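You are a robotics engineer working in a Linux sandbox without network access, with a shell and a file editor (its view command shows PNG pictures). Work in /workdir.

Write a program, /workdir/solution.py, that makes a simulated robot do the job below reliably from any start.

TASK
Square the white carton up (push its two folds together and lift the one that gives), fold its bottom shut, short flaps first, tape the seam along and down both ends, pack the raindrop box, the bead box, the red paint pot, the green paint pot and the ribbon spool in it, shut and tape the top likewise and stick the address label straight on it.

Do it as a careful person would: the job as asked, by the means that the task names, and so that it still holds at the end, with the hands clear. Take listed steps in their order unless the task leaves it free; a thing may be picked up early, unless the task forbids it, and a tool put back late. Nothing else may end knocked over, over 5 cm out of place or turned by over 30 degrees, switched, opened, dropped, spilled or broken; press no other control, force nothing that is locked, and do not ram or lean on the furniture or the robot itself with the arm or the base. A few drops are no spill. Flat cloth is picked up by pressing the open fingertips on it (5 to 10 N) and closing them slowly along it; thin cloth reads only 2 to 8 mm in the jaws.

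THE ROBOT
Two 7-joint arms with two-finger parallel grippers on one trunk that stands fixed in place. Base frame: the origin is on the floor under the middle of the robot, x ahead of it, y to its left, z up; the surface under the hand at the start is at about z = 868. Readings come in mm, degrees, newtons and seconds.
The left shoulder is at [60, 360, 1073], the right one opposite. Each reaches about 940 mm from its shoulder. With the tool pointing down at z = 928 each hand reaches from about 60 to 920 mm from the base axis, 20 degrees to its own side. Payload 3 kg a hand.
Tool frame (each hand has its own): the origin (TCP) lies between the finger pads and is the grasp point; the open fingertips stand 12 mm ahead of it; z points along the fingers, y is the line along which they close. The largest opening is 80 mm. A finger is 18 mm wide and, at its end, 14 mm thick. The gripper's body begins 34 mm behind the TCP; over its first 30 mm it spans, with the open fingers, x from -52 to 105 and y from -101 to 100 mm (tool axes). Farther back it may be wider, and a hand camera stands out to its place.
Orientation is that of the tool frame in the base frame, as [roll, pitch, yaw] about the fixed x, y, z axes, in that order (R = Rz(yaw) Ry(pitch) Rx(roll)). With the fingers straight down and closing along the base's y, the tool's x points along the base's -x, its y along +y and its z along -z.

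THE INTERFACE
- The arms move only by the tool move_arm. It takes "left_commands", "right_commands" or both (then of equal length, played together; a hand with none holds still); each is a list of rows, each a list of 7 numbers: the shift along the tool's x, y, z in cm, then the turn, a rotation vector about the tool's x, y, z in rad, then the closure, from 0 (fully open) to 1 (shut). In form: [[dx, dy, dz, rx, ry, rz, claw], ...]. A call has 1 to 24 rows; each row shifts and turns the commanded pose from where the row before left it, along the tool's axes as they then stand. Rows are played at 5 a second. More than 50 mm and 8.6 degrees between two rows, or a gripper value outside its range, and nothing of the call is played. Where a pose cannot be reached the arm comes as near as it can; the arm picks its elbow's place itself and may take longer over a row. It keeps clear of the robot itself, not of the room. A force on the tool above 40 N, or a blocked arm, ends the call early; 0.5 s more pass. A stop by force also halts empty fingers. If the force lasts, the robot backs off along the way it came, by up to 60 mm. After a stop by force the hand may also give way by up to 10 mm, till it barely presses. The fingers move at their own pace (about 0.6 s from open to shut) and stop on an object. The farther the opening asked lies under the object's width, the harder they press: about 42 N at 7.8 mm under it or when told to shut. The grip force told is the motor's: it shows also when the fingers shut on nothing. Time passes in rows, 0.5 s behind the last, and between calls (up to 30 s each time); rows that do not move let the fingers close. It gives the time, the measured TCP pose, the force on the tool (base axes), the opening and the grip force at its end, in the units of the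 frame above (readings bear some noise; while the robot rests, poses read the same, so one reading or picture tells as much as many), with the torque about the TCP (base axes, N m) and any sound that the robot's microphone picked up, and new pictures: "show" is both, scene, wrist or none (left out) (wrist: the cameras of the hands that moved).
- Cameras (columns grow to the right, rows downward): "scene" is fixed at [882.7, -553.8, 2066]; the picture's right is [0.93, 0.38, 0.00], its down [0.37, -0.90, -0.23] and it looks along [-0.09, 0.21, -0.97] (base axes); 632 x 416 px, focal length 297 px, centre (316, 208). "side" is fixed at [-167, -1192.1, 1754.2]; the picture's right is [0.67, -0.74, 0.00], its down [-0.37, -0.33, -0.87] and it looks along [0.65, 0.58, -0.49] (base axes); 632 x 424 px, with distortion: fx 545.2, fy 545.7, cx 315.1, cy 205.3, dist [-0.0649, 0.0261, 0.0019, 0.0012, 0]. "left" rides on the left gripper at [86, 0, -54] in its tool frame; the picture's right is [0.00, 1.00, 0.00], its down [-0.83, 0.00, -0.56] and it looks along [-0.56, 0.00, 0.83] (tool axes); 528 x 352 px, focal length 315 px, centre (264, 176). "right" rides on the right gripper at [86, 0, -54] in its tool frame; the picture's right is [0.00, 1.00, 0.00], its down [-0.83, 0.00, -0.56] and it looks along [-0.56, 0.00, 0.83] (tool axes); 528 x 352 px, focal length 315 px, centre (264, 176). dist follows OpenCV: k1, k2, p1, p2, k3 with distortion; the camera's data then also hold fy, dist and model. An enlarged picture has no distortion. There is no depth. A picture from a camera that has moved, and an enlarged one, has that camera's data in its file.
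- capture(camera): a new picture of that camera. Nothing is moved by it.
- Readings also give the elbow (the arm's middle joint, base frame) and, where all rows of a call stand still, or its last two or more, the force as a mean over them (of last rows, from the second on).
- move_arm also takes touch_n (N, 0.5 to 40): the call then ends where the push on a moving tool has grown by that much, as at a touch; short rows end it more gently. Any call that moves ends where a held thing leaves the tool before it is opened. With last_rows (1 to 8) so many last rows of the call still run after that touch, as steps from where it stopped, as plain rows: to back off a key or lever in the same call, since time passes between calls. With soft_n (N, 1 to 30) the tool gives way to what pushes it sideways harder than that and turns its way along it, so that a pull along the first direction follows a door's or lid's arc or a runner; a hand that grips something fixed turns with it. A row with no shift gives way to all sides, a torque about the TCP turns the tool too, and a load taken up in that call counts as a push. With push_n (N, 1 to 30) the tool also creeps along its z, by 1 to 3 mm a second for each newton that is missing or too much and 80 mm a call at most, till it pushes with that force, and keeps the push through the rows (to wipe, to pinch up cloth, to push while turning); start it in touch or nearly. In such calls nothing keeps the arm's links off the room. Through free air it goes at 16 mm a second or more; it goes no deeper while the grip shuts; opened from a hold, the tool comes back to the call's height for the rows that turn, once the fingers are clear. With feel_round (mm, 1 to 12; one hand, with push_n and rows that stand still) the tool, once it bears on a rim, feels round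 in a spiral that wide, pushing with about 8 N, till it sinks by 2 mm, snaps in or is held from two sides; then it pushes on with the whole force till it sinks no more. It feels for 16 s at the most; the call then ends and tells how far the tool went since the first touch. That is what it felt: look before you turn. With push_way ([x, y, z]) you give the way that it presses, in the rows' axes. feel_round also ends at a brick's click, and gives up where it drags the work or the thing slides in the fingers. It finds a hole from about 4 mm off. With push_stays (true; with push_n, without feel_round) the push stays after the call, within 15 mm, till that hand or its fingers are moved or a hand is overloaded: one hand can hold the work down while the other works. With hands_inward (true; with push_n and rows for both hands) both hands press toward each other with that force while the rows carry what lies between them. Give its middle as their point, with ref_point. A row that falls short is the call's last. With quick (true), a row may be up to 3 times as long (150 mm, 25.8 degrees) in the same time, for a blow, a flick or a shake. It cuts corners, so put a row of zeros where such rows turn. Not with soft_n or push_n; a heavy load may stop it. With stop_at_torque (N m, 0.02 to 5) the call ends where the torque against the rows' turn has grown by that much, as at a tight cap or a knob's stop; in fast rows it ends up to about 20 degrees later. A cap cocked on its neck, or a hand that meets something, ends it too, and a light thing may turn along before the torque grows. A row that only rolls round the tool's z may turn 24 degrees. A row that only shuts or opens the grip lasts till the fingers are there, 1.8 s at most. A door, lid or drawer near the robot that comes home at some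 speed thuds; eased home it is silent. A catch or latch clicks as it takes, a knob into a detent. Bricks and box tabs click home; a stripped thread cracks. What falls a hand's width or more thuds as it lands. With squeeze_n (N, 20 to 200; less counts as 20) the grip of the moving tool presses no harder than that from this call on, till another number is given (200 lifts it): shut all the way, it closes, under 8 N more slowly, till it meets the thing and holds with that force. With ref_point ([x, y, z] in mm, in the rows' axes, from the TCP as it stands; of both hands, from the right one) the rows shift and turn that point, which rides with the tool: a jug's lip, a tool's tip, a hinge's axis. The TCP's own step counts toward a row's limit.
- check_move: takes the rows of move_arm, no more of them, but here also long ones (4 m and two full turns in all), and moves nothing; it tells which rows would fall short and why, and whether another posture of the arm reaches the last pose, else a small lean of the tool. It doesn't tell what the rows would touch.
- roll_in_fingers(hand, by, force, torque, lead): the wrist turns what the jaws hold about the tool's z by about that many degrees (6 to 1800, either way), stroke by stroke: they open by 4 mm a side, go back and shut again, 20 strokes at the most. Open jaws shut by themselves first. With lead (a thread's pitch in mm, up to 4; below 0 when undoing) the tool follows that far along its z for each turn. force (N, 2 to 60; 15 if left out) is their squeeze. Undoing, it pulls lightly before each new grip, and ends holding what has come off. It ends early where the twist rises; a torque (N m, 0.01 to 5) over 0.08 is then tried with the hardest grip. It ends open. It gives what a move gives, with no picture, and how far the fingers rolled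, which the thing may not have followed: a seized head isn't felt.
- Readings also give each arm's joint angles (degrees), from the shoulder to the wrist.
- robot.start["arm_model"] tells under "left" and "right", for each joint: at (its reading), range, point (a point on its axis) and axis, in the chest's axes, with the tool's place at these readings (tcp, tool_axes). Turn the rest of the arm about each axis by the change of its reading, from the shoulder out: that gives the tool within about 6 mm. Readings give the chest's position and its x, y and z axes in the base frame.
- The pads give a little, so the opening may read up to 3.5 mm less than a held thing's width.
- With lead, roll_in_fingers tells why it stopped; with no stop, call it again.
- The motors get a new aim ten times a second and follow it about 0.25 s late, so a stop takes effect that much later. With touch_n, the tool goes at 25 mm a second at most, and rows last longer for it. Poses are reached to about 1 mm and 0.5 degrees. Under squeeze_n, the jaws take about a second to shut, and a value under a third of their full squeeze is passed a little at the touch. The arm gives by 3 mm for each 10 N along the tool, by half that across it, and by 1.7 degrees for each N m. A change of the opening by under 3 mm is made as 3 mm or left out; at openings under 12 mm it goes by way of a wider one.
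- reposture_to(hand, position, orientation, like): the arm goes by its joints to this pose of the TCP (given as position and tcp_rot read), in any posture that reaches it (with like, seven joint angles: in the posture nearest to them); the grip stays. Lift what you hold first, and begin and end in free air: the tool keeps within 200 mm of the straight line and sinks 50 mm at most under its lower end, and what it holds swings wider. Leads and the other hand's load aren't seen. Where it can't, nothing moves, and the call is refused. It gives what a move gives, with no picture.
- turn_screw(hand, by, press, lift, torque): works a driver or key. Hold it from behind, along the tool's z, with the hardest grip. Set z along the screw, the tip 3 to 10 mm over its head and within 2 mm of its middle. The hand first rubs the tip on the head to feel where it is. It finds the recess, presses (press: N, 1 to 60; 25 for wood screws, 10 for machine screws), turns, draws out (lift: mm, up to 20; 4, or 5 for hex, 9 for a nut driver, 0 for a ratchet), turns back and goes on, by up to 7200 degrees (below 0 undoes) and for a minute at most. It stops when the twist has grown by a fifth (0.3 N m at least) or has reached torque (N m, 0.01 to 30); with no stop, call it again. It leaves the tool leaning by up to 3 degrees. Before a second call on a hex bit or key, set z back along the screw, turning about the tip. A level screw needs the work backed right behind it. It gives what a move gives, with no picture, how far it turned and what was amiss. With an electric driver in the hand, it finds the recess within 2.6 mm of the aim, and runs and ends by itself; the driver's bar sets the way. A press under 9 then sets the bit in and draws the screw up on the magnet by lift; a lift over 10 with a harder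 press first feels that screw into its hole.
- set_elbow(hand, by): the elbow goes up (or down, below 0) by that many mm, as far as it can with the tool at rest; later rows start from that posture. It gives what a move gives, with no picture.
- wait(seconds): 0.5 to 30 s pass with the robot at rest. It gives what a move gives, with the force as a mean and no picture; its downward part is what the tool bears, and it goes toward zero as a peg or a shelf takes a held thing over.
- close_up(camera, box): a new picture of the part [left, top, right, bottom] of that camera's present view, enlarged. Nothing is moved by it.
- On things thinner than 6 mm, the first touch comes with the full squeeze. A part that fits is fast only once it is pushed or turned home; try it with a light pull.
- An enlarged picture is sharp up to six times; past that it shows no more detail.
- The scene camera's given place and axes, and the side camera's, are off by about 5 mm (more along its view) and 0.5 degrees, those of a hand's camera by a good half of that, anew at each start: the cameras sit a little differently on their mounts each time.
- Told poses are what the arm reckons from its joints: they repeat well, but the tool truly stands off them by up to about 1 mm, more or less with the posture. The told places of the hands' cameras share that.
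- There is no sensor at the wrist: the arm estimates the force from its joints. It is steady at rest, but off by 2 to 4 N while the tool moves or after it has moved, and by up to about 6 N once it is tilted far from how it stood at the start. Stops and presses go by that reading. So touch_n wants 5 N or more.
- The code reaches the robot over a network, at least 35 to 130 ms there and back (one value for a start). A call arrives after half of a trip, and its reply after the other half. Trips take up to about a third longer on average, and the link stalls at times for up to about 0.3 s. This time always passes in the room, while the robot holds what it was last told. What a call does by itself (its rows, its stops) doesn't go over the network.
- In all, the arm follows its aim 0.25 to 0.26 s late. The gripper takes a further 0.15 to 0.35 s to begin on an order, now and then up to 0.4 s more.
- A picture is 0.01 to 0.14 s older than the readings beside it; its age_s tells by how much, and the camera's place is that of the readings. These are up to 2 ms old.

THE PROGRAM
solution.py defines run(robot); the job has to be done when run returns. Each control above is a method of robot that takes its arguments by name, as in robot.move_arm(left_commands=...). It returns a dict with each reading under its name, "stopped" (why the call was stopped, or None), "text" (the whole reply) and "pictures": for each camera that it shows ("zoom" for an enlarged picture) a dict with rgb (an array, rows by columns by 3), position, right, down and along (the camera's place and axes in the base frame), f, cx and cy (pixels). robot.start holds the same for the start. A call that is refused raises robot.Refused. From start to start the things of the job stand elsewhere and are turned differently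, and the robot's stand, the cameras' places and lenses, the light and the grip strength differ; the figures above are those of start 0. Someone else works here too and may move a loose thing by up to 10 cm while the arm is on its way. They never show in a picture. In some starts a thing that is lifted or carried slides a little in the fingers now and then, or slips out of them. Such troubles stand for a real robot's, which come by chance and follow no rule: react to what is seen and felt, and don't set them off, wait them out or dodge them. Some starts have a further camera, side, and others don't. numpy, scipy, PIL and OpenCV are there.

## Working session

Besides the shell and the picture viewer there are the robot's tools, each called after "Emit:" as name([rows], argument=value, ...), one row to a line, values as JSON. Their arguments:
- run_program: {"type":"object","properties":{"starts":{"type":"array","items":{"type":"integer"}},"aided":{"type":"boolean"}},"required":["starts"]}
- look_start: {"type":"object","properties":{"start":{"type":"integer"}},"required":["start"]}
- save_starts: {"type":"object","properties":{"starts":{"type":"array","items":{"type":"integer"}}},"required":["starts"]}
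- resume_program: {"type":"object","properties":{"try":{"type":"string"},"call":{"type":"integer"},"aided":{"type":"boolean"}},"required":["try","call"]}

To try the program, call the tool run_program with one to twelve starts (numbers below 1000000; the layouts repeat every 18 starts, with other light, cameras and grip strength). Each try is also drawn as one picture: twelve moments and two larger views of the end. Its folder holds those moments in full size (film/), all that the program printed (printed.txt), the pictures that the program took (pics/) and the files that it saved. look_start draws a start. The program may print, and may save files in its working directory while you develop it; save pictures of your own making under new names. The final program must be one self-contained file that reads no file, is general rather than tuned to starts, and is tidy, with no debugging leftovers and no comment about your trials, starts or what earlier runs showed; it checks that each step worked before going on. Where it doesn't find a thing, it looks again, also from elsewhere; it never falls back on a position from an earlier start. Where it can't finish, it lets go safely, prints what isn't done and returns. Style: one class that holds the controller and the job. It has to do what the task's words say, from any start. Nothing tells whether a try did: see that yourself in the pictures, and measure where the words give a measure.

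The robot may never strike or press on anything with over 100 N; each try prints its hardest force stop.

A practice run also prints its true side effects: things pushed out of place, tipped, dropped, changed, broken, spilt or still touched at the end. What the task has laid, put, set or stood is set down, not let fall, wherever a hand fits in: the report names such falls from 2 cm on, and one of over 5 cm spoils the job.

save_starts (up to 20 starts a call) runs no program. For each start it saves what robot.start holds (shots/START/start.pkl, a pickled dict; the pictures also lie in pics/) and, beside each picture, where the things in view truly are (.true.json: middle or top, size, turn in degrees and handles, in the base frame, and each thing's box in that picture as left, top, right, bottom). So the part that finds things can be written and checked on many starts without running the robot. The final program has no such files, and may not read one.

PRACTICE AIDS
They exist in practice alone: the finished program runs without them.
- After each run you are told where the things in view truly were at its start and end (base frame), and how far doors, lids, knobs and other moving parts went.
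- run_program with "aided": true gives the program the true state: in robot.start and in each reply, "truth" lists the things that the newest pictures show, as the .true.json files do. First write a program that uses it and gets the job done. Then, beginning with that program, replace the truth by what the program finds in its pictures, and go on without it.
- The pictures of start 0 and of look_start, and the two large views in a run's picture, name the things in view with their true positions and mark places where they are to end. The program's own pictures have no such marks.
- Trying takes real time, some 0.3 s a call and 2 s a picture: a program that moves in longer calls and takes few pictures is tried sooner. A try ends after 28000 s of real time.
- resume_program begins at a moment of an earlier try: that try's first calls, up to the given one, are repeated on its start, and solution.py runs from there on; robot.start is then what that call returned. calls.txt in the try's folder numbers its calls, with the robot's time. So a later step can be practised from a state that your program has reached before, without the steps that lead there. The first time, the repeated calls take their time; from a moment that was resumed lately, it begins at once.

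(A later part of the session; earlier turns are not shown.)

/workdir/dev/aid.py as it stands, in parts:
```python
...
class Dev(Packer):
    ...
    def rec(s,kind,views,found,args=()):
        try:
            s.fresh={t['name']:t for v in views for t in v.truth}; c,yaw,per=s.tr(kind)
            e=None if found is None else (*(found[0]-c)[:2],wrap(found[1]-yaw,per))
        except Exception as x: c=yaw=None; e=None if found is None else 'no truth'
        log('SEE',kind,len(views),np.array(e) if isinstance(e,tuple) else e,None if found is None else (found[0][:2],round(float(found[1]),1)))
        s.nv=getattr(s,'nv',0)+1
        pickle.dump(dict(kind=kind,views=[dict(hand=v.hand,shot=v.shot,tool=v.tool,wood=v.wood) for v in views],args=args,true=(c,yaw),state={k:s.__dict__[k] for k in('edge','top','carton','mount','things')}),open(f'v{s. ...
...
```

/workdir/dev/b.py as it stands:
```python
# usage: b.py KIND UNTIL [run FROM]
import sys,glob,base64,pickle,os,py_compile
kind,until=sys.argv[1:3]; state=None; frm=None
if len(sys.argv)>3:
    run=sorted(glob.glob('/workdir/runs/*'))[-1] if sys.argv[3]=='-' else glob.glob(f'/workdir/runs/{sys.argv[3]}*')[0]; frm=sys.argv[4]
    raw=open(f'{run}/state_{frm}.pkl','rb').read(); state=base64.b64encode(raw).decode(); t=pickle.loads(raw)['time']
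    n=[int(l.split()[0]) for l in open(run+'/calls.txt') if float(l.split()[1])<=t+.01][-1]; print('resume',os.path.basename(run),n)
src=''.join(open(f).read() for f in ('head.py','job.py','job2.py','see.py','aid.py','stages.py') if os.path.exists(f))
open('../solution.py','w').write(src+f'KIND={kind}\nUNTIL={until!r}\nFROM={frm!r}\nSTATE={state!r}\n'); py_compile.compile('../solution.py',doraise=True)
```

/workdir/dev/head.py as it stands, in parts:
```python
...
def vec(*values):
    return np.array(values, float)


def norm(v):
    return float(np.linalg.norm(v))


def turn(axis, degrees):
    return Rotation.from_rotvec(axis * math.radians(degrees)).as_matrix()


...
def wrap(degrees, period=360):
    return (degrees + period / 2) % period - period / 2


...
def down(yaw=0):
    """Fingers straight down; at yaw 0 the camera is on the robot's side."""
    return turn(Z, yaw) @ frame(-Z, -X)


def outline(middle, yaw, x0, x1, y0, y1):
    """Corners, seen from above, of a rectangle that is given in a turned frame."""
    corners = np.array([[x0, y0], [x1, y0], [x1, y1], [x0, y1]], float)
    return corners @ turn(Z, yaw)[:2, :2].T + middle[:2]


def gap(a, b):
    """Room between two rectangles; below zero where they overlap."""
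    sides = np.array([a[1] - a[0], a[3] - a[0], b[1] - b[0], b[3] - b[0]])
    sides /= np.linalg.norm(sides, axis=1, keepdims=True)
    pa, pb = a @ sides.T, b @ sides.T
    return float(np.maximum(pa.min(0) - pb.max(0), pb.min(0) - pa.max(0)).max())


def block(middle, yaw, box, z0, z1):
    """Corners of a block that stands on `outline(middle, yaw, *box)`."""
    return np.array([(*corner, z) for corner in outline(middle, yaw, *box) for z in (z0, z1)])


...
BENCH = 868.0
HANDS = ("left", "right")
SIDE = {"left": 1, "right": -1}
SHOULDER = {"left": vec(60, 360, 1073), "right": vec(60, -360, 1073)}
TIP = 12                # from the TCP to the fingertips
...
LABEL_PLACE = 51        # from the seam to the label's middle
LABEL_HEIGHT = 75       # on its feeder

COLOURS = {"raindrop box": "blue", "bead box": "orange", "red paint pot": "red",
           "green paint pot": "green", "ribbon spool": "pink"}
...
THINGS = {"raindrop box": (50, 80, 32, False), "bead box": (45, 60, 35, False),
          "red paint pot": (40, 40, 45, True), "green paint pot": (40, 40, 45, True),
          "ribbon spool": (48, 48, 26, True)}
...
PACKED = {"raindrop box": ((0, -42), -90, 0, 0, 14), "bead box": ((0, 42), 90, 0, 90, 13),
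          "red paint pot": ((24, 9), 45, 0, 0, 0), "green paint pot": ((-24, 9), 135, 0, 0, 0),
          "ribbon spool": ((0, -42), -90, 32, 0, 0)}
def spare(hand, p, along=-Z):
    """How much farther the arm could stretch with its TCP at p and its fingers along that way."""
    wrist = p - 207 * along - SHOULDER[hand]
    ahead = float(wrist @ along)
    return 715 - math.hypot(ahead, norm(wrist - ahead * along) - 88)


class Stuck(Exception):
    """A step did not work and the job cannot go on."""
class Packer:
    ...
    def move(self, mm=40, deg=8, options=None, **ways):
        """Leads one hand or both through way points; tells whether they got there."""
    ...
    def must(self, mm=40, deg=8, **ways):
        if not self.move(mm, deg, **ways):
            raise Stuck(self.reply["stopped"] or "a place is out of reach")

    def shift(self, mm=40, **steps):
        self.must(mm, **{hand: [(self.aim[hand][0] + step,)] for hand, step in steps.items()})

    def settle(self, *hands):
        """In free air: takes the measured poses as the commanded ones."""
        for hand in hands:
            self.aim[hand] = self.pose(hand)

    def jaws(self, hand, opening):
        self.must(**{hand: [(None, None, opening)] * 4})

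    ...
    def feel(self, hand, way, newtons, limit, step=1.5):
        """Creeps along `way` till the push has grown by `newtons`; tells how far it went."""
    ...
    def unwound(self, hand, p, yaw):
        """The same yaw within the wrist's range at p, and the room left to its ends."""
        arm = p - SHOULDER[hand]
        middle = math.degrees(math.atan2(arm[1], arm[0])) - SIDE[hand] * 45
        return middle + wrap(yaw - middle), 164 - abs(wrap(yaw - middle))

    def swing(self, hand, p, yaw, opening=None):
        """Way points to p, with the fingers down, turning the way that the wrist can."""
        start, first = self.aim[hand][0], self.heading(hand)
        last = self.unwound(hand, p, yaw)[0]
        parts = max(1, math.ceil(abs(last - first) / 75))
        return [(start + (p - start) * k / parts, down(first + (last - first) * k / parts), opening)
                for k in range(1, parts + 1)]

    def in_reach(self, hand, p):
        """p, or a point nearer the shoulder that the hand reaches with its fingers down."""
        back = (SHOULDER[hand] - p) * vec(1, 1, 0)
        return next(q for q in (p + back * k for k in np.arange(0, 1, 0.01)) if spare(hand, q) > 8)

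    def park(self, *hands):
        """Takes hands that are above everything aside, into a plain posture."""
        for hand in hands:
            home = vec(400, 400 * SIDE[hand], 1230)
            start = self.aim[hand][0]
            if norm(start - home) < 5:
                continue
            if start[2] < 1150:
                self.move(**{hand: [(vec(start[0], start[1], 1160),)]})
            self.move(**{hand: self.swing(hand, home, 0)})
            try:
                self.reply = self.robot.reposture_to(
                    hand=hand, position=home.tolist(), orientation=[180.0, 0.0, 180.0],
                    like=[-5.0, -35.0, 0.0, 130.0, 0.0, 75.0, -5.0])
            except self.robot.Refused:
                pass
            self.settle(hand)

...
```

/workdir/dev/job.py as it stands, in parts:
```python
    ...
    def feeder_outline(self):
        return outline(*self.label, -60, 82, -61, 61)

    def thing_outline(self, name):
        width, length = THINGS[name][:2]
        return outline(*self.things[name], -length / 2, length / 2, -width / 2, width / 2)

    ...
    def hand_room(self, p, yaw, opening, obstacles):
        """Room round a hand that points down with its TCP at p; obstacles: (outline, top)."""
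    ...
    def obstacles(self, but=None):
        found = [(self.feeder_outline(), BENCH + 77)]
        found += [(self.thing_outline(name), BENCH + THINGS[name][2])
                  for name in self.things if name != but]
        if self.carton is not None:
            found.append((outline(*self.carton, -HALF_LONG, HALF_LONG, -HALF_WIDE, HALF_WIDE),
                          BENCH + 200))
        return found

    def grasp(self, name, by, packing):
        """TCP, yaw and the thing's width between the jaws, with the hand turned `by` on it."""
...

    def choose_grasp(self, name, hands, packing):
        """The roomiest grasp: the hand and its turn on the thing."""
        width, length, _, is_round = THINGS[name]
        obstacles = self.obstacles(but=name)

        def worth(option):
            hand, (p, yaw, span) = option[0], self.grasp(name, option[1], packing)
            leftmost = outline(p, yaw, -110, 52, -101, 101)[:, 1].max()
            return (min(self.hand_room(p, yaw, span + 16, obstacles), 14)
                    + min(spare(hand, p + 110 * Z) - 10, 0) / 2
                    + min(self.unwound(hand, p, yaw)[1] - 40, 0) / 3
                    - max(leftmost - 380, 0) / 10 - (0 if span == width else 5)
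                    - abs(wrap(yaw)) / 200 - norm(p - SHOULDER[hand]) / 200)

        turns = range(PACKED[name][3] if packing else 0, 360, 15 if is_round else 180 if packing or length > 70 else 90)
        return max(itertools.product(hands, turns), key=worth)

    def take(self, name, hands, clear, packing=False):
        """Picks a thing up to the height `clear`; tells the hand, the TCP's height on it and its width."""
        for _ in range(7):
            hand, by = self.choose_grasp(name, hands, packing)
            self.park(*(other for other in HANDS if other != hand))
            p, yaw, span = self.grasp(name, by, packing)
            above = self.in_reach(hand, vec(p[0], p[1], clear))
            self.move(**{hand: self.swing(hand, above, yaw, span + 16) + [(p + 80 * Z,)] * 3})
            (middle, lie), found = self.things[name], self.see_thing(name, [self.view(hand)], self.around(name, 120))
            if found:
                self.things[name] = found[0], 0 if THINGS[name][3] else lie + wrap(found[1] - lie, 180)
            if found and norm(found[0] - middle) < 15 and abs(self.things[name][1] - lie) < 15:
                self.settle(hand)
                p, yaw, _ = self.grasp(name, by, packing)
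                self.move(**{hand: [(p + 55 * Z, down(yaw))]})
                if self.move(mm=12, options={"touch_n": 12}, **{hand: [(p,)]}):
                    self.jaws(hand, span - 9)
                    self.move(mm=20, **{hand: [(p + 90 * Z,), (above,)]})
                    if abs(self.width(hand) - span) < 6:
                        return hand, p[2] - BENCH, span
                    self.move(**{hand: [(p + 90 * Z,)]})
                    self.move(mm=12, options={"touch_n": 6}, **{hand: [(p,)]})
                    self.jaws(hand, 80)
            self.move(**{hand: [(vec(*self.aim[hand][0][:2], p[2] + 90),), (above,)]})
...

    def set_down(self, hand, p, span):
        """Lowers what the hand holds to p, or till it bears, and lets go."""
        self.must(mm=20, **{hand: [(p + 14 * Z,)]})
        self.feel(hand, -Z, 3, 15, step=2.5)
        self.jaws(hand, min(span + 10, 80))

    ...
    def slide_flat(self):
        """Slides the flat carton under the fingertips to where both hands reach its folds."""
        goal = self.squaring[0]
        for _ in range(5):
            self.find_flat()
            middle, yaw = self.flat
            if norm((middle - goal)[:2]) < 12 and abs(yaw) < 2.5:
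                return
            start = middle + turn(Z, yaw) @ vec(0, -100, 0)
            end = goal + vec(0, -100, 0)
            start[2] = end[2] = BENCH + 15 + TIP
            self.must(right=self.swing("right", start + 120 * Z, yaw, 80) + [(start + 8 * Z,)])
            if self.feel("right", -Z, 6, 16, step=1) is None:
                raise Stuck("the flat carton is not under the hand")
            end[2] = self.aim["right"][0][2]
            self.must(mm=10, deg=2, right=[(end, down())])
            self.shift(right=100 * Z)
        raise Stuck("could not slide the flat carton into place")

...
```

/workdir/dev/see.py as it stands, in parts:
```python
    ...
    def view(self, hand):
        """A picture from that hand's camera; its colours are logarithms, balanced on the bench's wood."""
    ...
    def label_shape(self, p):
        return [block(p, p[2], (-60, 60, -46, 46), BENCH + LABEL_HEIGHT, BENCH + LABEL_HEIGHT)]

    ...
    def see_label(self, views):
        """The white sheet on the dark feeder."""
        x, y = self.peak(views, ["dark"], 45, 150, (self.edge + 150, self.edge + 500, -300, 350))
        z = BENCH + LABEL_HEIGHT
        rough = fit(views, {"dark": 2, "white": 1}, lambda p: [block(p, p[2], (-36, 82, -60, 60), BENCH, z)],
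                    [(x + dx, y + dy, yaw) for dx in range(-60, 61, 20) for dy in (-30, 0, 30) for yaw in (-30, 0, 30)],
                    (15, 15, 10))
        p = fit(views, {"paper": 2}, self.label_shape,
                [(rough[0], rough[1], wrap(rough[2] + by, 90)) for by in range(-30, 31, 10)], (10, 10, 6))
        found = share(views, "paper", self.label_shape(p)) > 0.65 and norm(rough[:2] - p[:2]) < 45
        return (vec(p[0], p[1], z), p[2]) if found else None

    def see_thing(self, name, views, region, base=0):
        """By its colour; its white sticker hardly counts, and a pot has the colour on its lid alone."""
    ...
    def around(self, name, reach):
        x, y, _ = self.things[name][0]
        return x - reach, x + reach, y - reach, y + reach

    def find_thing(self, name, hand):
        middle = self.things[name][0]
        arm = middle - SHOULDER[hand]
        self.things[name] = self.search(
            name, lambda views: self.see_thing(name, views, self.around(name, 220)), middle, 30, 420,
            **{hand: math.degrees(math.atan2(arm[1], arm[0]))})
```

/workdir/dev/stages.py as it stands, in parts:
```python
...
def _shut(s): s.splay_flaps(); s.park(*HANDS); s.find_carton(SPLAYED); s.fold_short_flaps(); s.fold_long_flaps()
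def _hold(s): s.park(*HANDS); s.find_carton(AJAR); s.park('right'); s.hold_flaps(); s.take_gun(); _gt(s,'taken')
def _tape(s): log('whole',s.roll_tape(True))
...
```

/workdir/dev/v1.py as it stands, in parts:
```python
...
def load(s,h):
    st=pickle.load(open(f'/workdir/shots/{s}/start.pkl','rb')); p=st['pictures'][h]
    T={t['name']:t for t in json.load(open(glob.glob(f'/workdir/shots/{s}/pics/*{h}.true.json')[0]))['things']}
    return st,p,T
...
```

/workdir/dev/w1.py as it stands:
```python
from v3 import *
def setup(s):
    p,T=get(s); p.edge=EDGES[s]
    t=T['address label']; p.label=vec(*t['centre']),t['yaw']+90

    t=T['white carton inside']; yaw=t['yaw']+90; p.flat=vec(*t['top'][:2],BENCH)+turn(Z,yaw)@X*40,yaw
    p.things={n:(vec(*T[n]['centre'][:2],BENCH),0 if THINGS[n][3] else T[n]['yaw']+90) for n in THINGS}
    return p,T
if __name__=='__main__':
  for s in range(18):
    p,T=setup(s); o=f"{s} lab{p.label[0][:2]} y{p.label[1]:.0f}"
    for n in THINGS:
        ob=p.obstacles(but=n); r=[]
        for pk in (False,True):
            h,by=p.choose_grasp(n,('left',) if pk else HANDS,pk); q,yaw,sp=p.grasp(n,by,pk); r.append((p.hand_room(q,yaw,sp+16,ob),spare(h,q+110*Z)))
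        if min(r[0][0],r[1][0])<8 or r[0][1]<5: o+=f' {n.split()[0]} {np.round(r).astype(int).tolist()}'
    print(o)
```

View /workdir/pics/s.png

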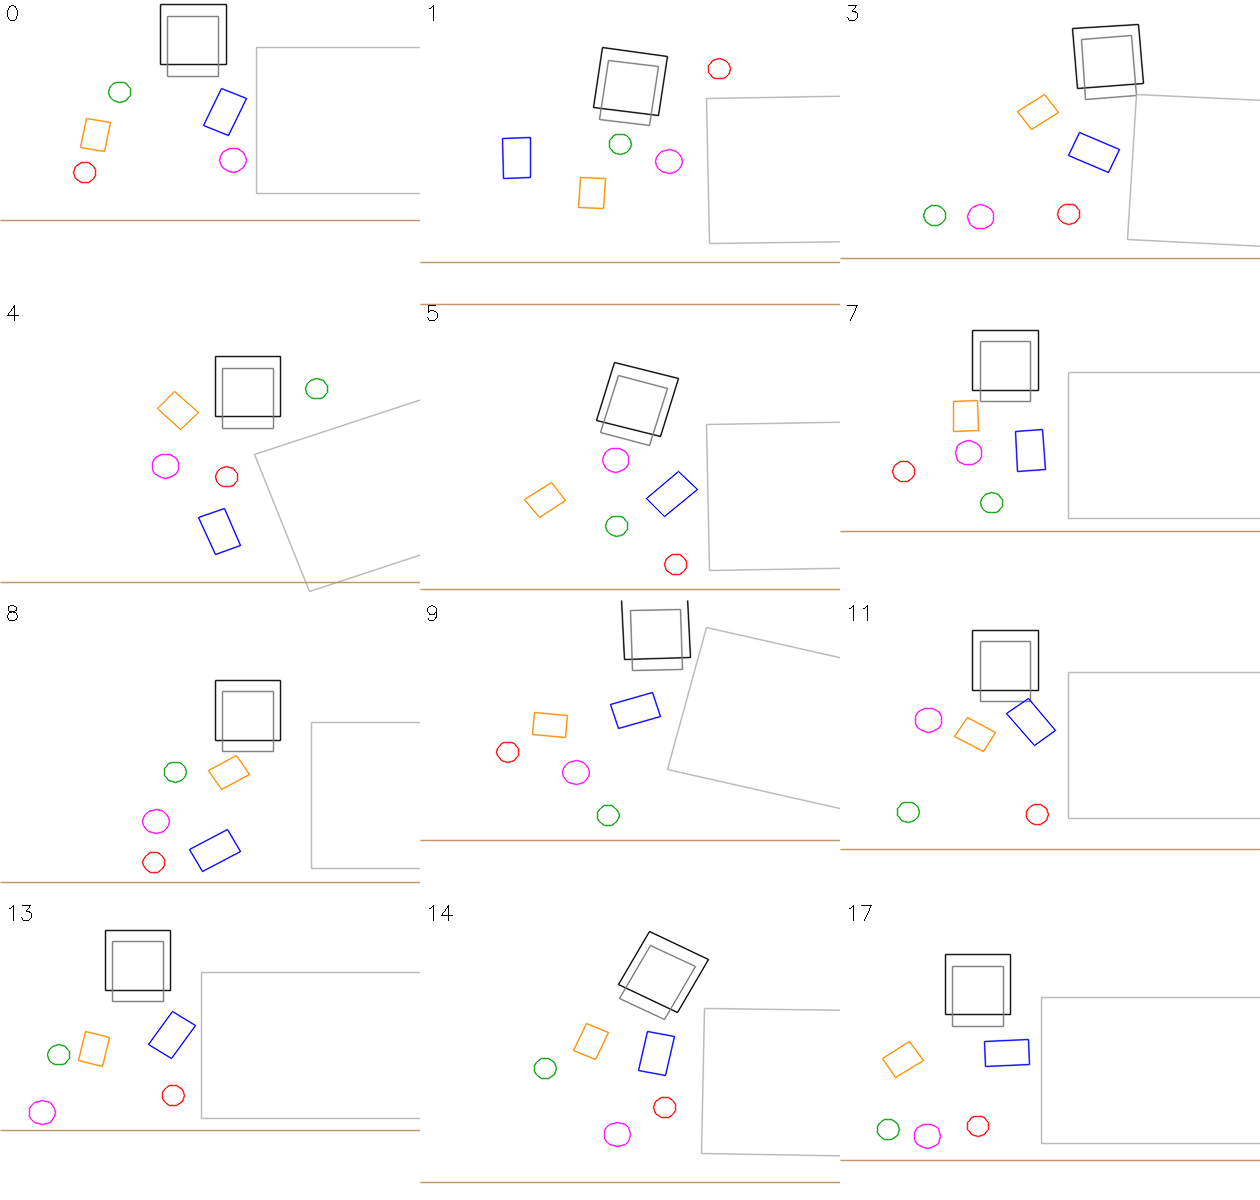

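```bash
cd /workdir/dev; python3 - <<'EOF'
s=open('job.py').read()
s=s.replace('''        found = [(self.feeder_outline(), BENCH + 77)]
''','''        found = [(outline(*self.label, *box), BENCH + LABEL_HEIGHT + 2) for box in (FEEDER, LABEL)]
''')
a=s.index('    def choose_grasp('); b=s.index('    def set_down(')
s=s[:a]+'''    def choose_grasp(self, name, hands, packing):
        """The roomiest grasp: its room, the hand and its turn on the thing."""
        width, length, _, is_round = THINGS[name]
        obstacles = self.obstacles(but=name)

        def rated(hand, by):
            p, yaw, span = self.grasp(name, by, packing)
            room = self.hand_room(p, yaw, span + 16, obstacles)
            return min(room, 14) + self.comfort(hand, p, yaw) - (0 if span == width else 5), room, hand, by

        turns = range(PACKED[name][3] if packing else 0, 360, 10 if is_round else 180 if packing or length > 70 else 90)
        return max(rated(hand, by) for hand in hands for by in turns)[1:]

    def comfort(self, hand, p, yaw):
        """Falls as a hand that points down nears the end of its reach or of the free bench."""
        leftmost = outline(p, yaw, -110, 52, -101, 101)[:, 1].max()
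        return (min(spare(hand, p + 110 * Z) - 10, 0) / 2 + min(self.unwound(hand, p, yaw)[1] - 40, 0) / 3
                - max(leftmost - 380, 0) / 10 - abs(wrap(yaw)) / 200 - norm(p - SHOULDER[hand]) / 200)

    def drag(self, hand, start, yaw, end, end_yaw, opening, newtons):
        """Slides a thing along the bench under the fingertips, which bear on its top at `start`."""
        self.must(**{hand: self.swing(hand, start + 120 * Z, yaw, opening) + [(start + (TIP + 6) * Z,)]})
        if self.feel(hand, -Z, newtons, 16, step=1) is not None:
            self.must(mm=10, deg=2, **{hand: [(vec(end[0], end[1], self.aim[hand][0][2]), down(end_yaw))]})
        self.shift(**{hand: 100 * Z})

    def drag_clear(self, name, hands, packing):
        """Slides a thing to where the hand has room to grip it."""
        (middle, lie), obstacles = self.things[name], self.obstacles(but=name)

        def worth(step):
            gaps = []
            for part in (0.5, 1):
                self.things[name] = middle + part * step, lie
                gaps += [gap(self.thing_outline(name), shape) for shape, _ in obstacles]
            return (min(self.choose_grasp(name, hands, packing)[0], 14) + 2 * min(*gaps, 10) - norm(step) / 50
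                    + min(middle[0] + step[0] - self.edge - 55, 0))

        step = max((turn(Z, way) @ X * far for way in range(0, 360, 30) for far in (30, 55, 80)), key=worth)
        self.things[name] = middle + step, lie
        top = middle + THINGS[name][2] * Z
        _, hand, yaw = max((min(self.hand_room(p + 4 * Z, yaw, 8, obstacles) for p in (top, top + step)) / 4
                            + self.comfort(hand, top, yaw), hand, yaw) for hand in hands for yaw in range(0, 360, 15))
        self.drag(hand, top, yaw, top + step, yaw, 8, 4)

    def take(self, name, hands, clear, packing=False):
        """Picks a thing up to the height `clear`; tells the hand, the TCP's height on it and its width."""
        for _ in range(8):
            room, hand, by = self.choose_grasp(name, hands, packing)
            self.park(*(other for other in HANDS if other != hand))
            p, yaw, span = self.grasp(name, by, packing)
            above = self.in_reach(hand, vec(p[0], p[1], clear))
            self.move(**{hand: self.swing(hand, above, yaw, span + 16) + [(p + 80 * Z,)] * 3})
            (middle, lie), found = self.things[name], self.see_thing(name, [self.view(hand)], self.around(name, 120))
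            if found:
                self.things[name] = found[0], 0 if THINGS[name][3] else lie + wrap(found[1] - lie, 180)
            if found and norm(found[0] - middle) < 15 and abs(self.things[name][1] - lie) < 15:
                self.settle(hand)
                if room < 3:
                    self.drag_clear(name, (hand,), packing)
                else:
                    p, yaw, _ = self.grasp(name, by, packing)
                    self.move(**{hand: [(p + 55 * Z, down(yaw))]})
                    if self.move(mm=12, options={"touch_n": 12}, **{hand: [(p,)]}):
                        self.jaws(hand, span - 9)
                        self.move(mm=20, **{hand: [(p + 90 * Z,), (above,)]})
                        if abs(self.width(hand) - span) < 6:
                            return hand, p[2] - BENCH, span
                        self.move(**{hand: [(p + 90 * Z,)]})
                        self.move(mm=12, options={"touch_n": 6}, **{hand: [(p,)]})
                        self.jaws(hand, 80)
            self.move(**{hand: [(vec(*self.aim[hand][0][:2], p[2] + 90),), (above,)]})
            if not found:
                self.find_thing(name, hand)
        raise Stuck(f"could not pick up the {name}")

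'''+s[b:]
a=s.index('            start = middle + turn(Z, yaw) @ vec(0, -100, 0)'); b=s.index('        raise Stuck("could not slide the flat')
s=s[:a]+'''            spot = vec(0, -100, 16)
            self.drag("right", middle + turn(Z, yaw) @ spot, yaw, goal + spot, 0, 80, 6)
            self.flat = goal, 0
'''+s[b:]
open('job.py','w').write(s)
s=open('head.py').read()
s=s.replace('''LABEL_HEIGHT = 75       # on its feeder
''','''LABEL_HEIGHT = 75       # on its feeder
LABEL, FEEDER = (-60, 60, -46, 46), (-37, 83, -60, 60)      # both about the label's middle
''')
open('head.py','w').write(s)
s=open('see.py').read()
s=s.replace('block(p, p[2], (-60, 60, -46, 46), BENCH + LABEL_HEIGHT','block(p, p[2], LABEL, BENCH + LABEL_HEIGHT').replace('block(p, p[2], (-36, 82, -60, 60), BENCH, z)','block(p, p[2], FEEDER, BENCH, z)')
open('see.py','w').write(s)
EOF
cat > w1b.py <<'EOF'
from w1 import *
import time
for s in range(18):
    p,T=setup(s); o=f"{s}"
    p.drag=lambda *a:o2.append(np.round(a[3]-a[1])[:2].tolist()+[a[2]])
    for n in THINGS:
        for pk in (False,True):
            H=('left',) if pk else HANDS
            r,h,by=p.choose_grasp(n,H,pk)
            if r<6:
                o2=[]; keep=p.things[n]; t=time.time(); p.drag_clear(n,(h,),pk); o+=f' {n.split()[0]}{"P" if pk else ""} {r:.0f}->{p.choose_grasp(n,H,pk)[0]:.0f} {o2} {time.time()-t:.1f}s'; p.things[n]=keep
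    print(o)
EOF
python3 w1b.py
```

```text
0 beadP -8->18 [[26.0, 15.0, 345]] 0.1s
1
2
3 beadP -15->15 [[0.0, 30.0, 300]] 0.1s
4
5 ribbon -8->19 [[-26.0, 15.0, 345]] 1.4s ribbonP -8->19 [[-26.0, 15.0, 345]] 0.9s
6
7 bead -0->26 [[0.0, 55.0, 315]] 0.2s beadP -3->14 [[0.0, 30.0, 315]] 0.1s
8 bead -7->19 [[-26.0, 15.0, 0]] 0.2s beadP -14->16 [[-26.0, -15.0, 0]] 0.1s
9 raindrop -2->19 [[0.0, 30.0, 180]] 0.1s raindropP 4->24 [[15.0, 26.0, 165]] 0.1s
10
11 raindrop -10->41 [[-55.0, 0.0, 180]] 0.1s raindropP 1->56 [[-55.0, 0.0, 180]] 0.1s
12
13 raindrop -5->21 [[-26.0, 15.0, 195]] 0.1s bead -1->19 [[30.0, 0.0, 300]] 0.1s beadP 3->18 [[-30.0, 0.0, 285]] 0.1s
14
15
16
17 raindrop -25->15 [[-28.0, -48.0, 195]] 0.1s raindropP -18->24 [[-69.0, -40.0, 195]] 0.1s
```

```bash
cd /workdir/dev; python3 b.py Dev label
```

```text
(no output)
```

Emit:
run_program(starts=[8], aided=true)

```text
start 8: the program ran to its end; ended at 318 s after 203 calls; force stops 0; side effects: none; picture: runs/059_start8/film.png
truly, at the start (base frame, mm): white carton middle [560.0, -280.0, 870.0], turned -90.0 degrees; raindrop box middle [450.0, 10.0, 884.0], turned -150.0 degrees; white carton inside top [520.0, -280.0, 971.0], turned -90.0 degrees; bead box middle [606.0, -15.0, 885.0], turned -148.0 degrees; red paint pot middle [426.0, 121.0, 890.0], turned 10.0 degrees; green paint pot middle [607.0, 82.0, 890.0], turned 20.0 degrees; ribbon spool middle [508.0, 117.0, 881.0], turned 32.0 degrees; address label middle [708.0, -50.0, 943.0], turned -90.0 degrees; white carton left bottom flap middle [468.0, -265.0, 877.0], turned to 0.0 degrees (shut 90.0, open 0.0); white carton back bottom flap middle [464.0, -480.0, 881.0], turned to 0.0 degrees (shut 90.0, open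 0.0); white carton front bottom flap middle [464.0, -280.0, 870.0], turned to 0.0 degrees (shut 90.0, open 0.0); white carton left wall middle [560.0, -265.0, 877.0], turned to 2.0 degrees (shut 90.0, open 0.0); white carton back wall middle [560.0, -480.0, 881.0], turned to 178.0 degrees (shut 90.0, open 0.0); white carton left top flap middle [652.0, -265.0, 877.0], turned to 0.0 degrees (shut 90.0, open 0.0); white carton back top flap middle [656.0, -480.0, 881.0], turned to 0.0 degrees (shut 90.0, open 0.0); white carton front top flap middle [656.0, -280.0, 870.0], turned to 0.0 degrees (shut 90.0, open 0.0)
truly, at the end (base frame, mm): white carton middle [495.0, -168.0, 1014.0], turned -157.0 degrees; raindrop box middle [450.0, 10.0, 884.0], turned -150.0 degrees; white carton inside top [535.0, -262.0, 1054.0], turned -157.0 degrees; bead box middle [603.0, 173.0, 885.0], turned -180.0 degrees; red paint pot middle [426.0, 121.0, 890.0], turned 10.0 degrees; green paint pot middle [607.0, 82.0, 890.0], turned 20.0 degrees; ribbon spool middle [508.0, 117.0, 881.0], turned 32.0 degrees; address label middle [708.0, -50.0, 943.0], turned -90.0 degrees; white carton front bottom flap middle [511.0, -205.0, 1091.0], turned to 52.7 degrees (shut 90.0, open 0.0); white carton right bottom flap middle [473.0, -289.0, 1058.0], turned to 88.4 degrees (shut 90.0, open 0.0); white carton back bottom flap middle [558.0, -324.0, 1096.0], turned to 44.3 degrees (shut 90.0, open 0.0); white carton right wall middle [426.0, -309.0, 1014.0], turned to 88.9 degrees (shut 90.0, open 0.0); white carton left bottom flap middle [594.0, -236.0, 1057.0], turned to 88.6 degrees (shut 90.0, open 0.0); white carton back wall middle [572.0, -357.0, 1014.0], turned to 91.1 degrees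 (shut 90.0, open 0.0); white carton left wall middle [641.0, -217.0, 1014.0], turned to 88.9 degrees (shut 90.0, open 0.0); white carton right top flap middle [426.0, -308.0, 922.0], turned to 0.0 degrees (shut 90.0, open 0.0)
truly, parts that move: white carton left bottom flap turns from 90 (shut) to 0 (open) degrees: 0 at the start, 0 to 106 on the way, 88.6 at the end; white carton back bottom flap turns from 90 (shut) to 0 (open) degrees: 0 at the start, -24.2 to 90.2 on the way, 44.3 at the end; white carton front bottom flap turns from 90 (shut) to 0 (open) degrees: 0 at the start, -24.5 to 90.2 on the way, 52.7 at the end; white carton left wall turns from 90 (shut) to 0 (open) degrees: 2 at the start, 2 to 103.2 on the way, 88.9 at the end; white carton back wall turns from 90 (shut) to 0 (open) degrees: 178 at the start, 76.8 to 178 on the way, 91.1 at the end; white carton left top flap turns from 90 (shut) to 0 (open) degrees: 0 at the start, 0 to 0 on the way, -0 at the end; white carton back top flap turns from 90 (shut) to 0 (open) degrees: 0 at the start, -0.4 to 2.8 on the way, 0.6 at the end; white carton front top flap turns from 90 (shut) to 0 (open) degrees: 0 at the start, -1.1 to 1.4 on the way, 0.2 at the end
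STUCK hold a place is out of reach
```

```bash
cd /workdir/dev; ./S
```

```text
/workdir/runs/059_start8
SEE flat 4 [-1. -3. 0.7] (([559., -283.]), 0.7)
SEE gun 4 no truth (([572.1, -717.6]), 10.5)
SEE label 4 [-0.1 -1.5 0.5] (([707.9, -51.5]), 0.5)
SEE raindrop box 4 [0.4 -0.8 -0.6] (([450.4, 9.2]), -60.6)
SEE bead box 4 [-0.2 0.1 0.8] (([605.8, -14.9]), -57.2)
SEE red paint pot 4 [-2.2 -1.8 -0. ] (([423.8, 119.2]), 0.0)
SEE green paint pot 4 [-3.5 -1.2 -0. ] (([603.5, 80.8]), 0.0)
SEE ribbon spool 4 [6.6 1.3 -0. ] (([514.6, 118.3]), 0.0)
edge 372.0 station (([532., -260., 868.]), 21) square [472. -243. 868.] pack [484. -215. 868.] mount {'left': ([-0.6, -1.7, -0.9]), 'right': ([4.6, -1.8, -6.3])}
SEE bead box 1 [0.6 -1.4 -0.7] (([606.6, -16.4]), -58.7)
SEE bead box 1 [1. -1.6 -0.2] (([602. , -9.6]), -59.2)
SEE bead box 1 [0.4 -0.9 -0.2] (([601.4, -8.9]), -59.2)
SEE bead box 1 [1. -2. -0.8] (([583., -0.]), -59.8)
78 search.look L[472 -234 1235] F[1 1 0] w80 R[445 -480 1235] F[1 0 -1] w80 SHORT (row 17: the arm is stretched; short by 26.0 mm and 2.0 degrees) 
SEE flat 2 [-0.9 -1.2 0.4] (([559.1, -281.2]), 0.4)
SEE flat 2 [-0.6 -1.8 0.8] (([473.4, -244.5]), -0.2)
SEE carton 2 no truth (([495.2, -260.1]), 89.4)
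SEE carton 2 no truth (([537.1, -260.2]), 18.9)
SEE carton 2 no truth (([535.1, -262.9]), 23.2)
318 _hold.hold_flaps L[428 -212 1232] F[-9 28 5] w80 SHORT (row 7: the arm would meet the other arm; short by 19.0 mm and 6.0 degrees) 
STUCK hold a place is out of reach
```

```bash
cd /workdir/dev; ./G - clear slide | cut -c1-110; python3 - <<'EOF'
import pickle
d=pickle.load(open('/workdir/runs/059_start8/v015_carton.pkl','rb')); print(d['true'],d['state']['carton'])
EOF
```

```text
== clear t=10.0
14 take.park R[400 -400 1230] F[0 2 0] w80 q[-7 -38 0 131 0 87 -6] | C[560 -280 870] y-90 t0
17 clear_bench.take L[606 -14 974] F[2 0 0] w61 
SEE bead box 1 [0.6 -1.4 -0.7] (array([606.6, -16.4]), -58.7)
20 drag_clear.drag L[606 -16 921] F[0 0 1] w8 
25 drag.feel L[607 -16 916] F[-1 1 5] w8 
27 drag_clear.drag L[592 9 916] F[2 -3 4] w8 
28 drag_clear.drag L[591 10 1014] F[1 0 0] w8 
29 clear_bench.take L[605 -15 993] F[0 0 0] w8 
32 clear_bench.take L[592 9 974] F[0 0 1] w61 
SEE bead box 1 [1. -1.6 -0.2] (array([602. , -9.6]), -59.2)
33 clear_bench.take L[591 10 993] F[0 0 -1] w61 
34 clear_bench.take L[602 -10 974] F[0 0 1] w61 
SEE bead box 1 [0.4 -0.9 -0.2] (array([601.4, -8.9]), -59.2)
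37 drag_clear.drag L[602 -8 921] F[1 0 2] w8 
42 drag.feel L[602 -8 916] F[0 1 7] w8 
43 drag_clear.drag L[576 6 916] F[3 -1 4] w8 
45 drag_clear.drag L[576 7 1013] F[0 0 0] w8 
46 clear_bench.take L[602 -9 992] F[0 0 0] w8 
48 clear_bench.take L[576 7 973] F[1 0 1] w61 
SEE bead box 1 [1. -2. -0.8] (array([583., -0.]), -59.8)
49 clear_bench.take L[582 0 949] F[0 0 1] w61 
52 clear_bench.take L[582 0 895] F[1 1 1] w61 
54 take.jaws L[582 0 895] F[1 1 1] w44 
56 clear_bench.take L[575 6 993] F[1 0 0] w44 
58 clear_bench L[603 172 993] F[1 0 0] w44 
60 clear_bench.set_down L[604 172 908] F[0 1 1] w44 
64 set_down.feel L[604 172 895] F[-1 0 3] w44 
66 set_down.jaws L[604 172 893] F[0 0 0] w55 
67 clear_bench L[603 173 992] F[0 0 0] w55 
73 clear_bench.park L[400 400 1230] F[0 0 1] w55 q[-7 -38 0 131 0 87 -7] 
(None, None) (array([ 492., -260.,  868.]), 90)
```

```bash
cd /workdir/dev; python3 - <<'EOF'
s=open('aid.py').read()
s=s.replace("e=None if found is None else 'no truth'","e=None if found is None else 'no truth '+repr(x)[:40]+str([n[13:] for n in s.fresh if 'carton' in n] if kind=='carton' else '')[:80]")
open('aid.py','w').write(s)
s=open('job.py').read()
s=s.replace("def drag(self, hand, start, yaw, end, end_yaw, opening, newtons):","def drag(self, hand, start, yaw, end, end_yaw, opening):").replace("self.feel(hand, -Z, newtons, 16, step=1) is not None","self.feel(hand, -Z, 8, 16, step=1) is not None").replace("yaw, 8, 4)","yaw, 8)").replace("0, 80, 6)","0, 80)")
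open('job.py','w').write(s)
s=open('head.py').read()
s=s.replace("home = vec(400, 400 * SIDE[hand], 1230)","home = vec(380, 480 * SIDE[hand], 1230)")
open('head.py','w').write(s)
EOF
python3 b.py Dev label - hold; python3 - <<'EOF'
import json
d=json.load(open('/workdir/runs/059_start8/pics/'+sorted(__import__('os').listdir('/workdir/runs/059_start8/pics'))[-4])); print(d.keys())
EOF
ls ../runs/059_start8/pics | tail -8
```

```text
resume 059_start8 192
dict_keys(['position', 'right', 'down', 'along', 'f', 'cx', 'cy', 'age_s'])
183_right.json
183_right.png
234_left.json
234_left.png
235_right.json
235_right.png
239_zoom.json
239_zoom.png
```

Emit:
resume_program(try="059_start8", call=192, aided=true)

```text
start 8: the program ran to its end; ended at 320 s after 14 calls; force stops 0; side effects: none; picture: runs/060_start8/film.png
truly, at the start (base frame, mm): white carton middle [560.0, -280.0, 870.0], turned -90.0 degrees; raindrop box middle [450.0, 10.0, 884.0], turned -150.0 degrees; white carton inside top [520.0, -280.0, 971.0], turned -90.0 degrees; bead box middle [606.0, -15.0, 885.0], turned -148.0 degrees; red paint pot middle [426.0, 121.0, 890.0], turned 10.0 degrees; green paint pot middle [607.0, 82.0, 890.0], turned 20.0 degrees; ribbon spool middle [508.0, 117.0, 881.0], turned 32.0 degrees; address label middle [708.0, -50.0, 943.0], turned -90.0 degrees; white carton left bottom flap middle [468.0, -265.0, 877.0], turned to 0.0 degrees (shut 90.0, open 0.0); white carton back bottom flap middle [464.0, -480.0, 881.0], turned to 0.0 degrees (shut 90.0, open 0.0); white carton front bottom flap middle [464.0, -280.0, 870.0], turned to 0.0 degrees (shut 90.0, open 0.0); white carton left wall middle [560.0, -265.0, 877.0], turned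 to 2.0 degrees (shut 90.0, open 0.0); white carton back wall middle [560.0, -480.0, 881.0], turned to 178.0 degrees (shut 90.0, open 0.0); white carton left top flap middle [652.0, -265.0, 877.0], turned to 0.0 degrees (shut 90.0, open 0.0); white carton back top flap middle [656.0, -480.0, 881.0], turned to 0.0 degrees (shut 90.0, open 0.0); white carton front top flap middle [656.0, -280.0, 870.0], turned to 0.0 degrees (shut 90.0, open 0.0)
truly, at the end (base frame, mm): white carton middle [495.0, -168.0, 1014.0], turned -157.0 degrees; raindrop box middle [450.0, 10.0, 884.0], turned -150.0 degrees; bead box middle [603.0, 173.0, 885.0], turned -180.0 degrees; red paint pot middle [426.0, 121.0, 890.0], turned 10.0 degrees; green paint pot middle [607.0, 82.0, 890.0], turned 20.0 degrees; ribbon spool middle [508.0, 117.0, 881.0], turned 32.0 degrees; address label middle [708.0, -50.0, 943.0], turned -90.0 degrees; white carton front bottom flap middle [511.0, -205.0, 1091.0], turned to 52.7 degrees (shut 90.0, open 0.0); white carton right bottom flap middle [473.0, -289.0, 1058.0], turned to 88.4 degrees (shut 90.0, open 0.0); white carton back bottom flap middle [558.0, -324.0, 1096.0], turned to 44.3 degrees (shut 90.0, open 0.0); white carton right wall middle [426.0, -309.0, 1014.0], turned to 88.9 degrees (shut 90.0, open 0.0); white carton left bottom flap middle [594.0, -236.0, 1057.0], turned to 88.6 degrees (shut 90.0, open 0.0); white carton back wall middle [572.0, -357.0, 1014.0], turned to 91.1 degrees (shut 90.0, open 0.0); white carton left wall middle [641.0, -217.0, 1014.0], turned to 88.9 degrees (shut 90.0, open 0.0); white carton right top flap middle [426.0, -308.0, 922.0], turned to 0.0 degrees (shut 90.0, open 0.0); white carton front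 top flap middle [495.0, -168.0, 918.0], turned to 0.2 degrees (shut 90.0, open 0.0)
truly, parts that move: white carton left bottom flap turns from 90 (shut) to 0 (open) degrees: 0 at the start, 0 to 106 on the way, 88.6 at the end; white carton back bottom flap turns from 90 (shut) to 0 (open) degrees: 0 at the start, -24.2 to 90.2 on the way, 44.3 at the end; white carton front bottom flap turns from 90 (shut) to 0 (open) degrees: 0 at the start, -24.5 to 90.2 on the way, 52.7 at the end; white carton left wall turns from 90 (shut) to 0 (open) degrees: 2 at the start, 2 to 103.2 on the way, 88.9 at the end; white carton back wall turns from 90 (shut) to 0 (open) degrees: 178 at the start, 76.8 to 178 on the way, 91.1 at the end; white carton left top flap turns from 90 (shut) to 0 (open) degrees: 0 at the start, 0 to 0 on the way, -0 at the end; white carton back top flap turns from 90 (shut) to 0 (open) degrees: 0 at the start, -0.4 to 3.5 on the way, 0.6 at the end; white carton front top flap turns from 90 (shut) to 0 (open) degrees: 0 at the start, -1.1 to 1.9 on the way, 0.2 at the end
STUCK hold a place is out of reach
```

```bash
cd /workdir/dev; ./S
```

```text
/workdir/runs/060_start8
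SEE carton 2 no truth KeyError('yaw')['', 'inside', 'front bottom flap', 'back bottom flap', 'right bottom flap', 'ri (([535.3, -262.3]), 23.5)
320 _hold.hold_flaps L[441 -258 1215] F[0 2 0] w80 SHORT (row 9: the arm would meet the other arm; short by 20.0 mm and 6.0 degrees) 
STUCK hold a place is out of reach
```

```bash
cd /workdir/dev; sed -i "s/s.park('right'); s.hold_flaps(); s.take_gun(); _gt(s,'taken')/s.park('left'); s.take_gun(); _gt(s,'taken'); s.hold_flaps()/" stages.py; sed -i "s/                if t:$/                if t and 'yaw' in t:/" aid.py; python3 - <<'EOF'
import pickle
EOF
python3 b.py Dev label 059 hold
```

```text
resume 059_start8 192
```

Emit:
resume_program(try="059_start8", call=192, aided=true)

```text
start 8: the program ran to its end; ended at 335 s after 20 calls; force stops 1, the hardest at 40 N; side effects: order gun is still touched; picture: runs/061_start8/film.png
truly, at the start (base frame, mm): white carton middle [560.0, -280.0, 870.0], turned -90.0 degrees; raindrop box middle [450.0, 10.0, 884.0], turned -150.0 degrees; white carton inside top [520.0, -280.0, 971.0], turned -90.0 degrees; bead box middle [606.0, -15.0, 885.0], turned -148.0 degrees; red paint pot middle [426.0, 121.0, 890.0], turned 10.0 degrees; green paint pot middle [607.0, 82.0, 890.0], turned 20.0 degrees; ribbon spool middle [508.0, 117.0, 881.0], turned 32.0 degrees; address label middle [708.0, -50.0, 943.0], turned -90.0 degrees; white carton left bottom flap middle [468.0, -265.0, 877.0], turned to 0.0 degrees (shut 90.0, open 0.0); white carton back bottom flap middle [464.0, -480.0, 881.0], turned to 0.0 degrees (shut 90.0, open 0.0); white carton front bottom flap middle [464.0, -280.0, 870.0], turned to 0.0 degrees (shut 90.0, open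 0.0); white carton left wall middle [560.0, -265.0, 877.0], turned to 2.0 degrees (shut 90.0, open 0.0); white carton back wall middle [560.0, -480.0, 881.0], turned to 178.0 degrees (shut 90.0, open 0.0); white carton left top flap middle [652.0, -265.0, 877.0], turned to 0.0 degrees (shut 90.0, open 0.0); white carton back top flap middle [656.0, -480.0, 881.0], turned to 0.0 degrees (shut 90.0, open 0.0); white carton front top flap middle [656.0, -280.0, 870.0], turned to 0.0 degrees (shut 90.0, open 0.0)
truly, at the end (base frame, mm): white carton middle [495.0, -168.0, 1014.0], turned -157.0 degrees; raindrop box middle [450.0, 10.0, 884.0], turned -150.0 degrees; bead box middle [603.0, 173.0, 885.0], turned -180.0 degrees; red paint pot middle [426.0, 121.0, 890.0], turned 10.0 degrees; green paint pot middle [607.0, 82.0, 890.0], turned 20.0 degrees; ribbon spool middle [508.0, 117.0, 881.0], turned 32.0 degrees; address label middle [708.0, -50.0, 943.0], turned -90.0 degrees; red tape gun middle [557.0, -539.0, 1168.0], turned 27.0 degrees; white carton back bottom flap middle [558.0, -324.0, 1096.0], turned to 44.3 degrees (shut 90.0, open 0.0); white carton back wall middle [572.0, -357.0, 1014.0], turned to 91.1 degrees (shut 90.0, open 0.0); white carton right bottom flap middle [473.0, -289.0, 1058.0], turned to 88.4 degrees (shut 90.0, open 0.0); white carton right wall middle [426.0, -309.0, 1014.0], turned to 88.9 degrees (shut 90.0, open 0.0); white carton back top flap middle [571.0, -356.0, 918.0], turned to 0.6 degrees (shut 90.0, open 0.0); white carton left bottom flap middle [594.0, -236.0, 1057.0], turned to 88.6 degrees (shut 90.0, open 0.0); white carton right top flap middle [426.0, -308.0, 922.0], turned to 0.0 degrees (shut 90.0, open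 0.0); white carton front bottom flap middle [511.0, -205.0, 1091.0], turned to 52.7 degrees (shut 90.0, open 0.0)
truly, parts that move: white carton left bottom flap turns from 90 (shut) to 0 (open) degrees: 0 at the start, 0 to 88.6 on the way, 88.6 at the end; white carton back bottom flap turns from 90 (shut) to 0 (open) degrees: 0 at the start, 0 to 44.3 on the way, 44.3 at the end; white carton front bottom flap turns from 90 (shut) to 0 (open) degrees: 0 at the start, 0 to 52.7 on the way, 52.7 at the end; white carton left wall turns from 90 (shut) to 0 (open) degrees: 2 at the start, 2 to 2 on the way, 2 at the end; white carton back wall turns from 90 (shut) to 0 (open) degrees: 178 at the start, 91.1 to 178 on the way, 91.1 at the end; white carton left top flap turns from 90 (shut) to 0 (open) degrees: 0 at the start, 0 to 0 on the way, 0 at the end; white carton back top flap turns from 90 (shut) to 0 (open) degrees: 0 at the start, 0 to 0.6 on the way, 0.6 at the end; white carton front top flap turns from 90 (shut) to 0 (open) degrees: 0 at the start, 0 to 0.2 on the way, 0.2 at the end
STUCK hold stopped in row 2 (right hand): the force on the tool passed its limit at 40 N (the readings are from after the stop); the commanded pose is now the measured one
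```

```bash
cd /workdir/dev; ./S
```

```text
/workdir/runs/061_start8
SEE carton 2 [0.1 -1.1 0.3] (([534.9, -262.8]), 23.3)
SEE gun 1 [1.4 -0.9 0.4] (([570.4, -716.9]), 10.4)
335 _hold.take_gun R[514 -561 1170] F[-1 1 -15] w29 STOP stopped in row 2 (right hand): the force on the tool passed its limit at 40 N (t 
STUCK hold stopped in row 2 (right hand): the force on the tool passed its limit at 40 N (the readings are from after the stop); the commanded pose is now the measured on
```

View /workdir/runs/061_start8/film.png

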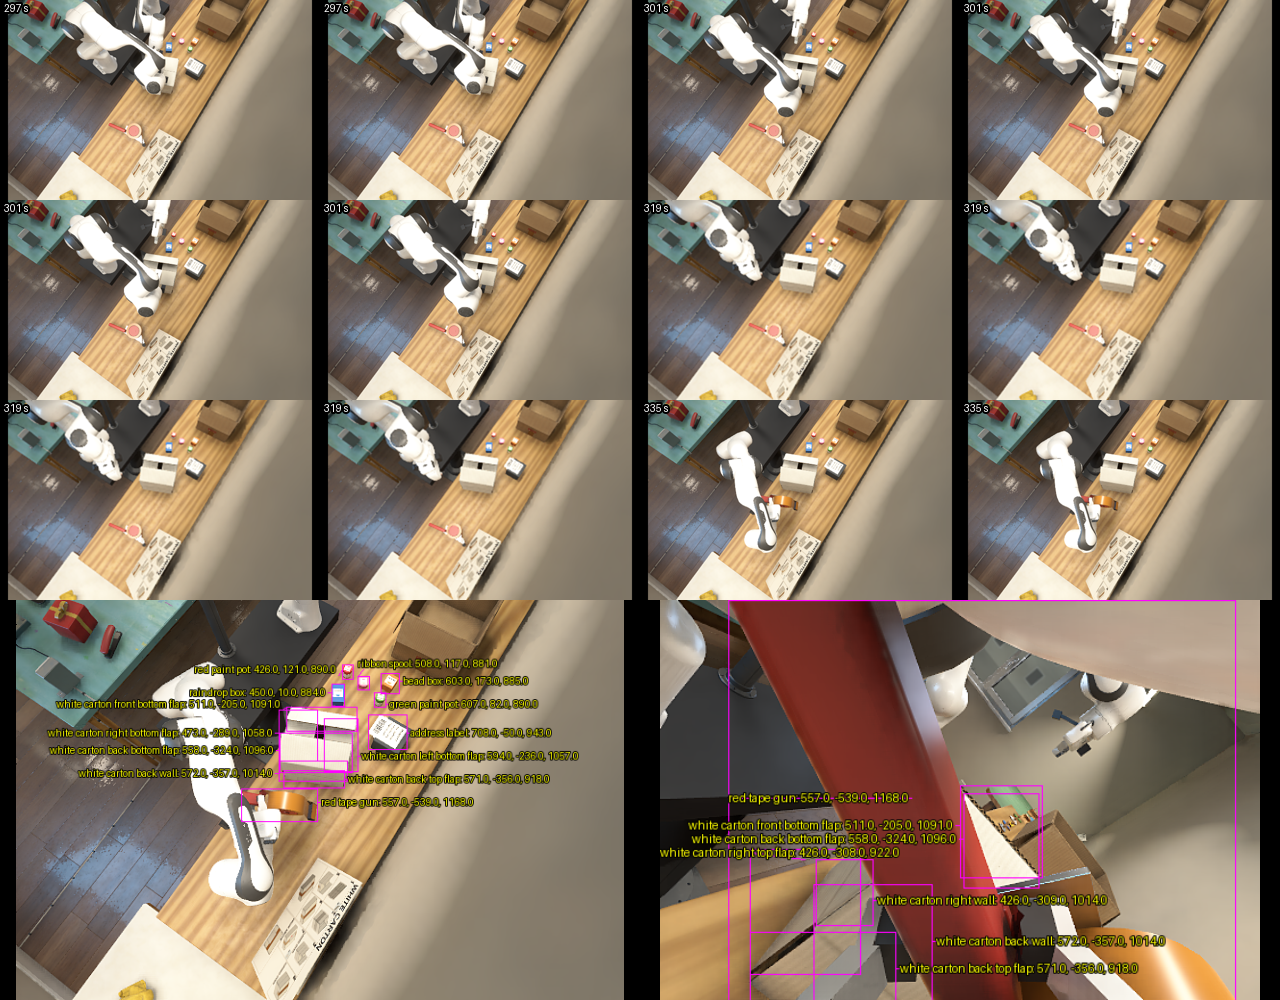

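```bash
cd /workdir/dev; ./G - hold | cut -c1-150; tail -4 ../runs/061_start8/calls.txt
```

```text
== hold t=300.1
310 _hold.park R[380 -480 1230] F[1 0 0] w0 q[-13 -38 -4 131 -3 87 -17] | C[495 -168 1014] y-157 t90 lb89 bb44 fb53 lw89 rb88
314 search.look L[382 -79 1270] F[0 0 0] w80 R[385 -441 1272] F[1 1 -2] w80 
SEE carton 2 [0.1 -1.1 0.3] (array([534.9, -262.8]), 23.3)
320 _hold.park L[380 480 1230] F[0 0 0] w80 q[-12 -39 -5 131 -3 87 -16] 
322 search.look R[510 -728 1126] F[1 1 -1] w80 
SEE gun 1 [1.4 -0.9 0.4] (array([570.4, -716.9]), 10.4)
324 _hold.take_gun R[536 -740 944] F[-1 0 -1] w52 
326 _hold.take_gun R[536 -740 898] F[-1 1 -1] w52 
328 take_gun.jaws R[536 -740 898] F[0 1 -1] w22 
334 _hold.take_gun R[499 -562 1152] F[5 2 -26] w25 
335 _hold.take_gun R[514 -561 1170] F[-1 1 -15] w29 STOP stopped in row 2 (right hand): the force on the tool passed its limit at 40 N (t 
STUCK hold stopped in row 2 (right hand): the force on the tool passed its limit at 40 N (the readings are from after the stop); the commanded pose is
209 328.2 s move_arm
210 333.6 s move_arm
211 334.6 s move_arm
212 334.7 s close_up
```

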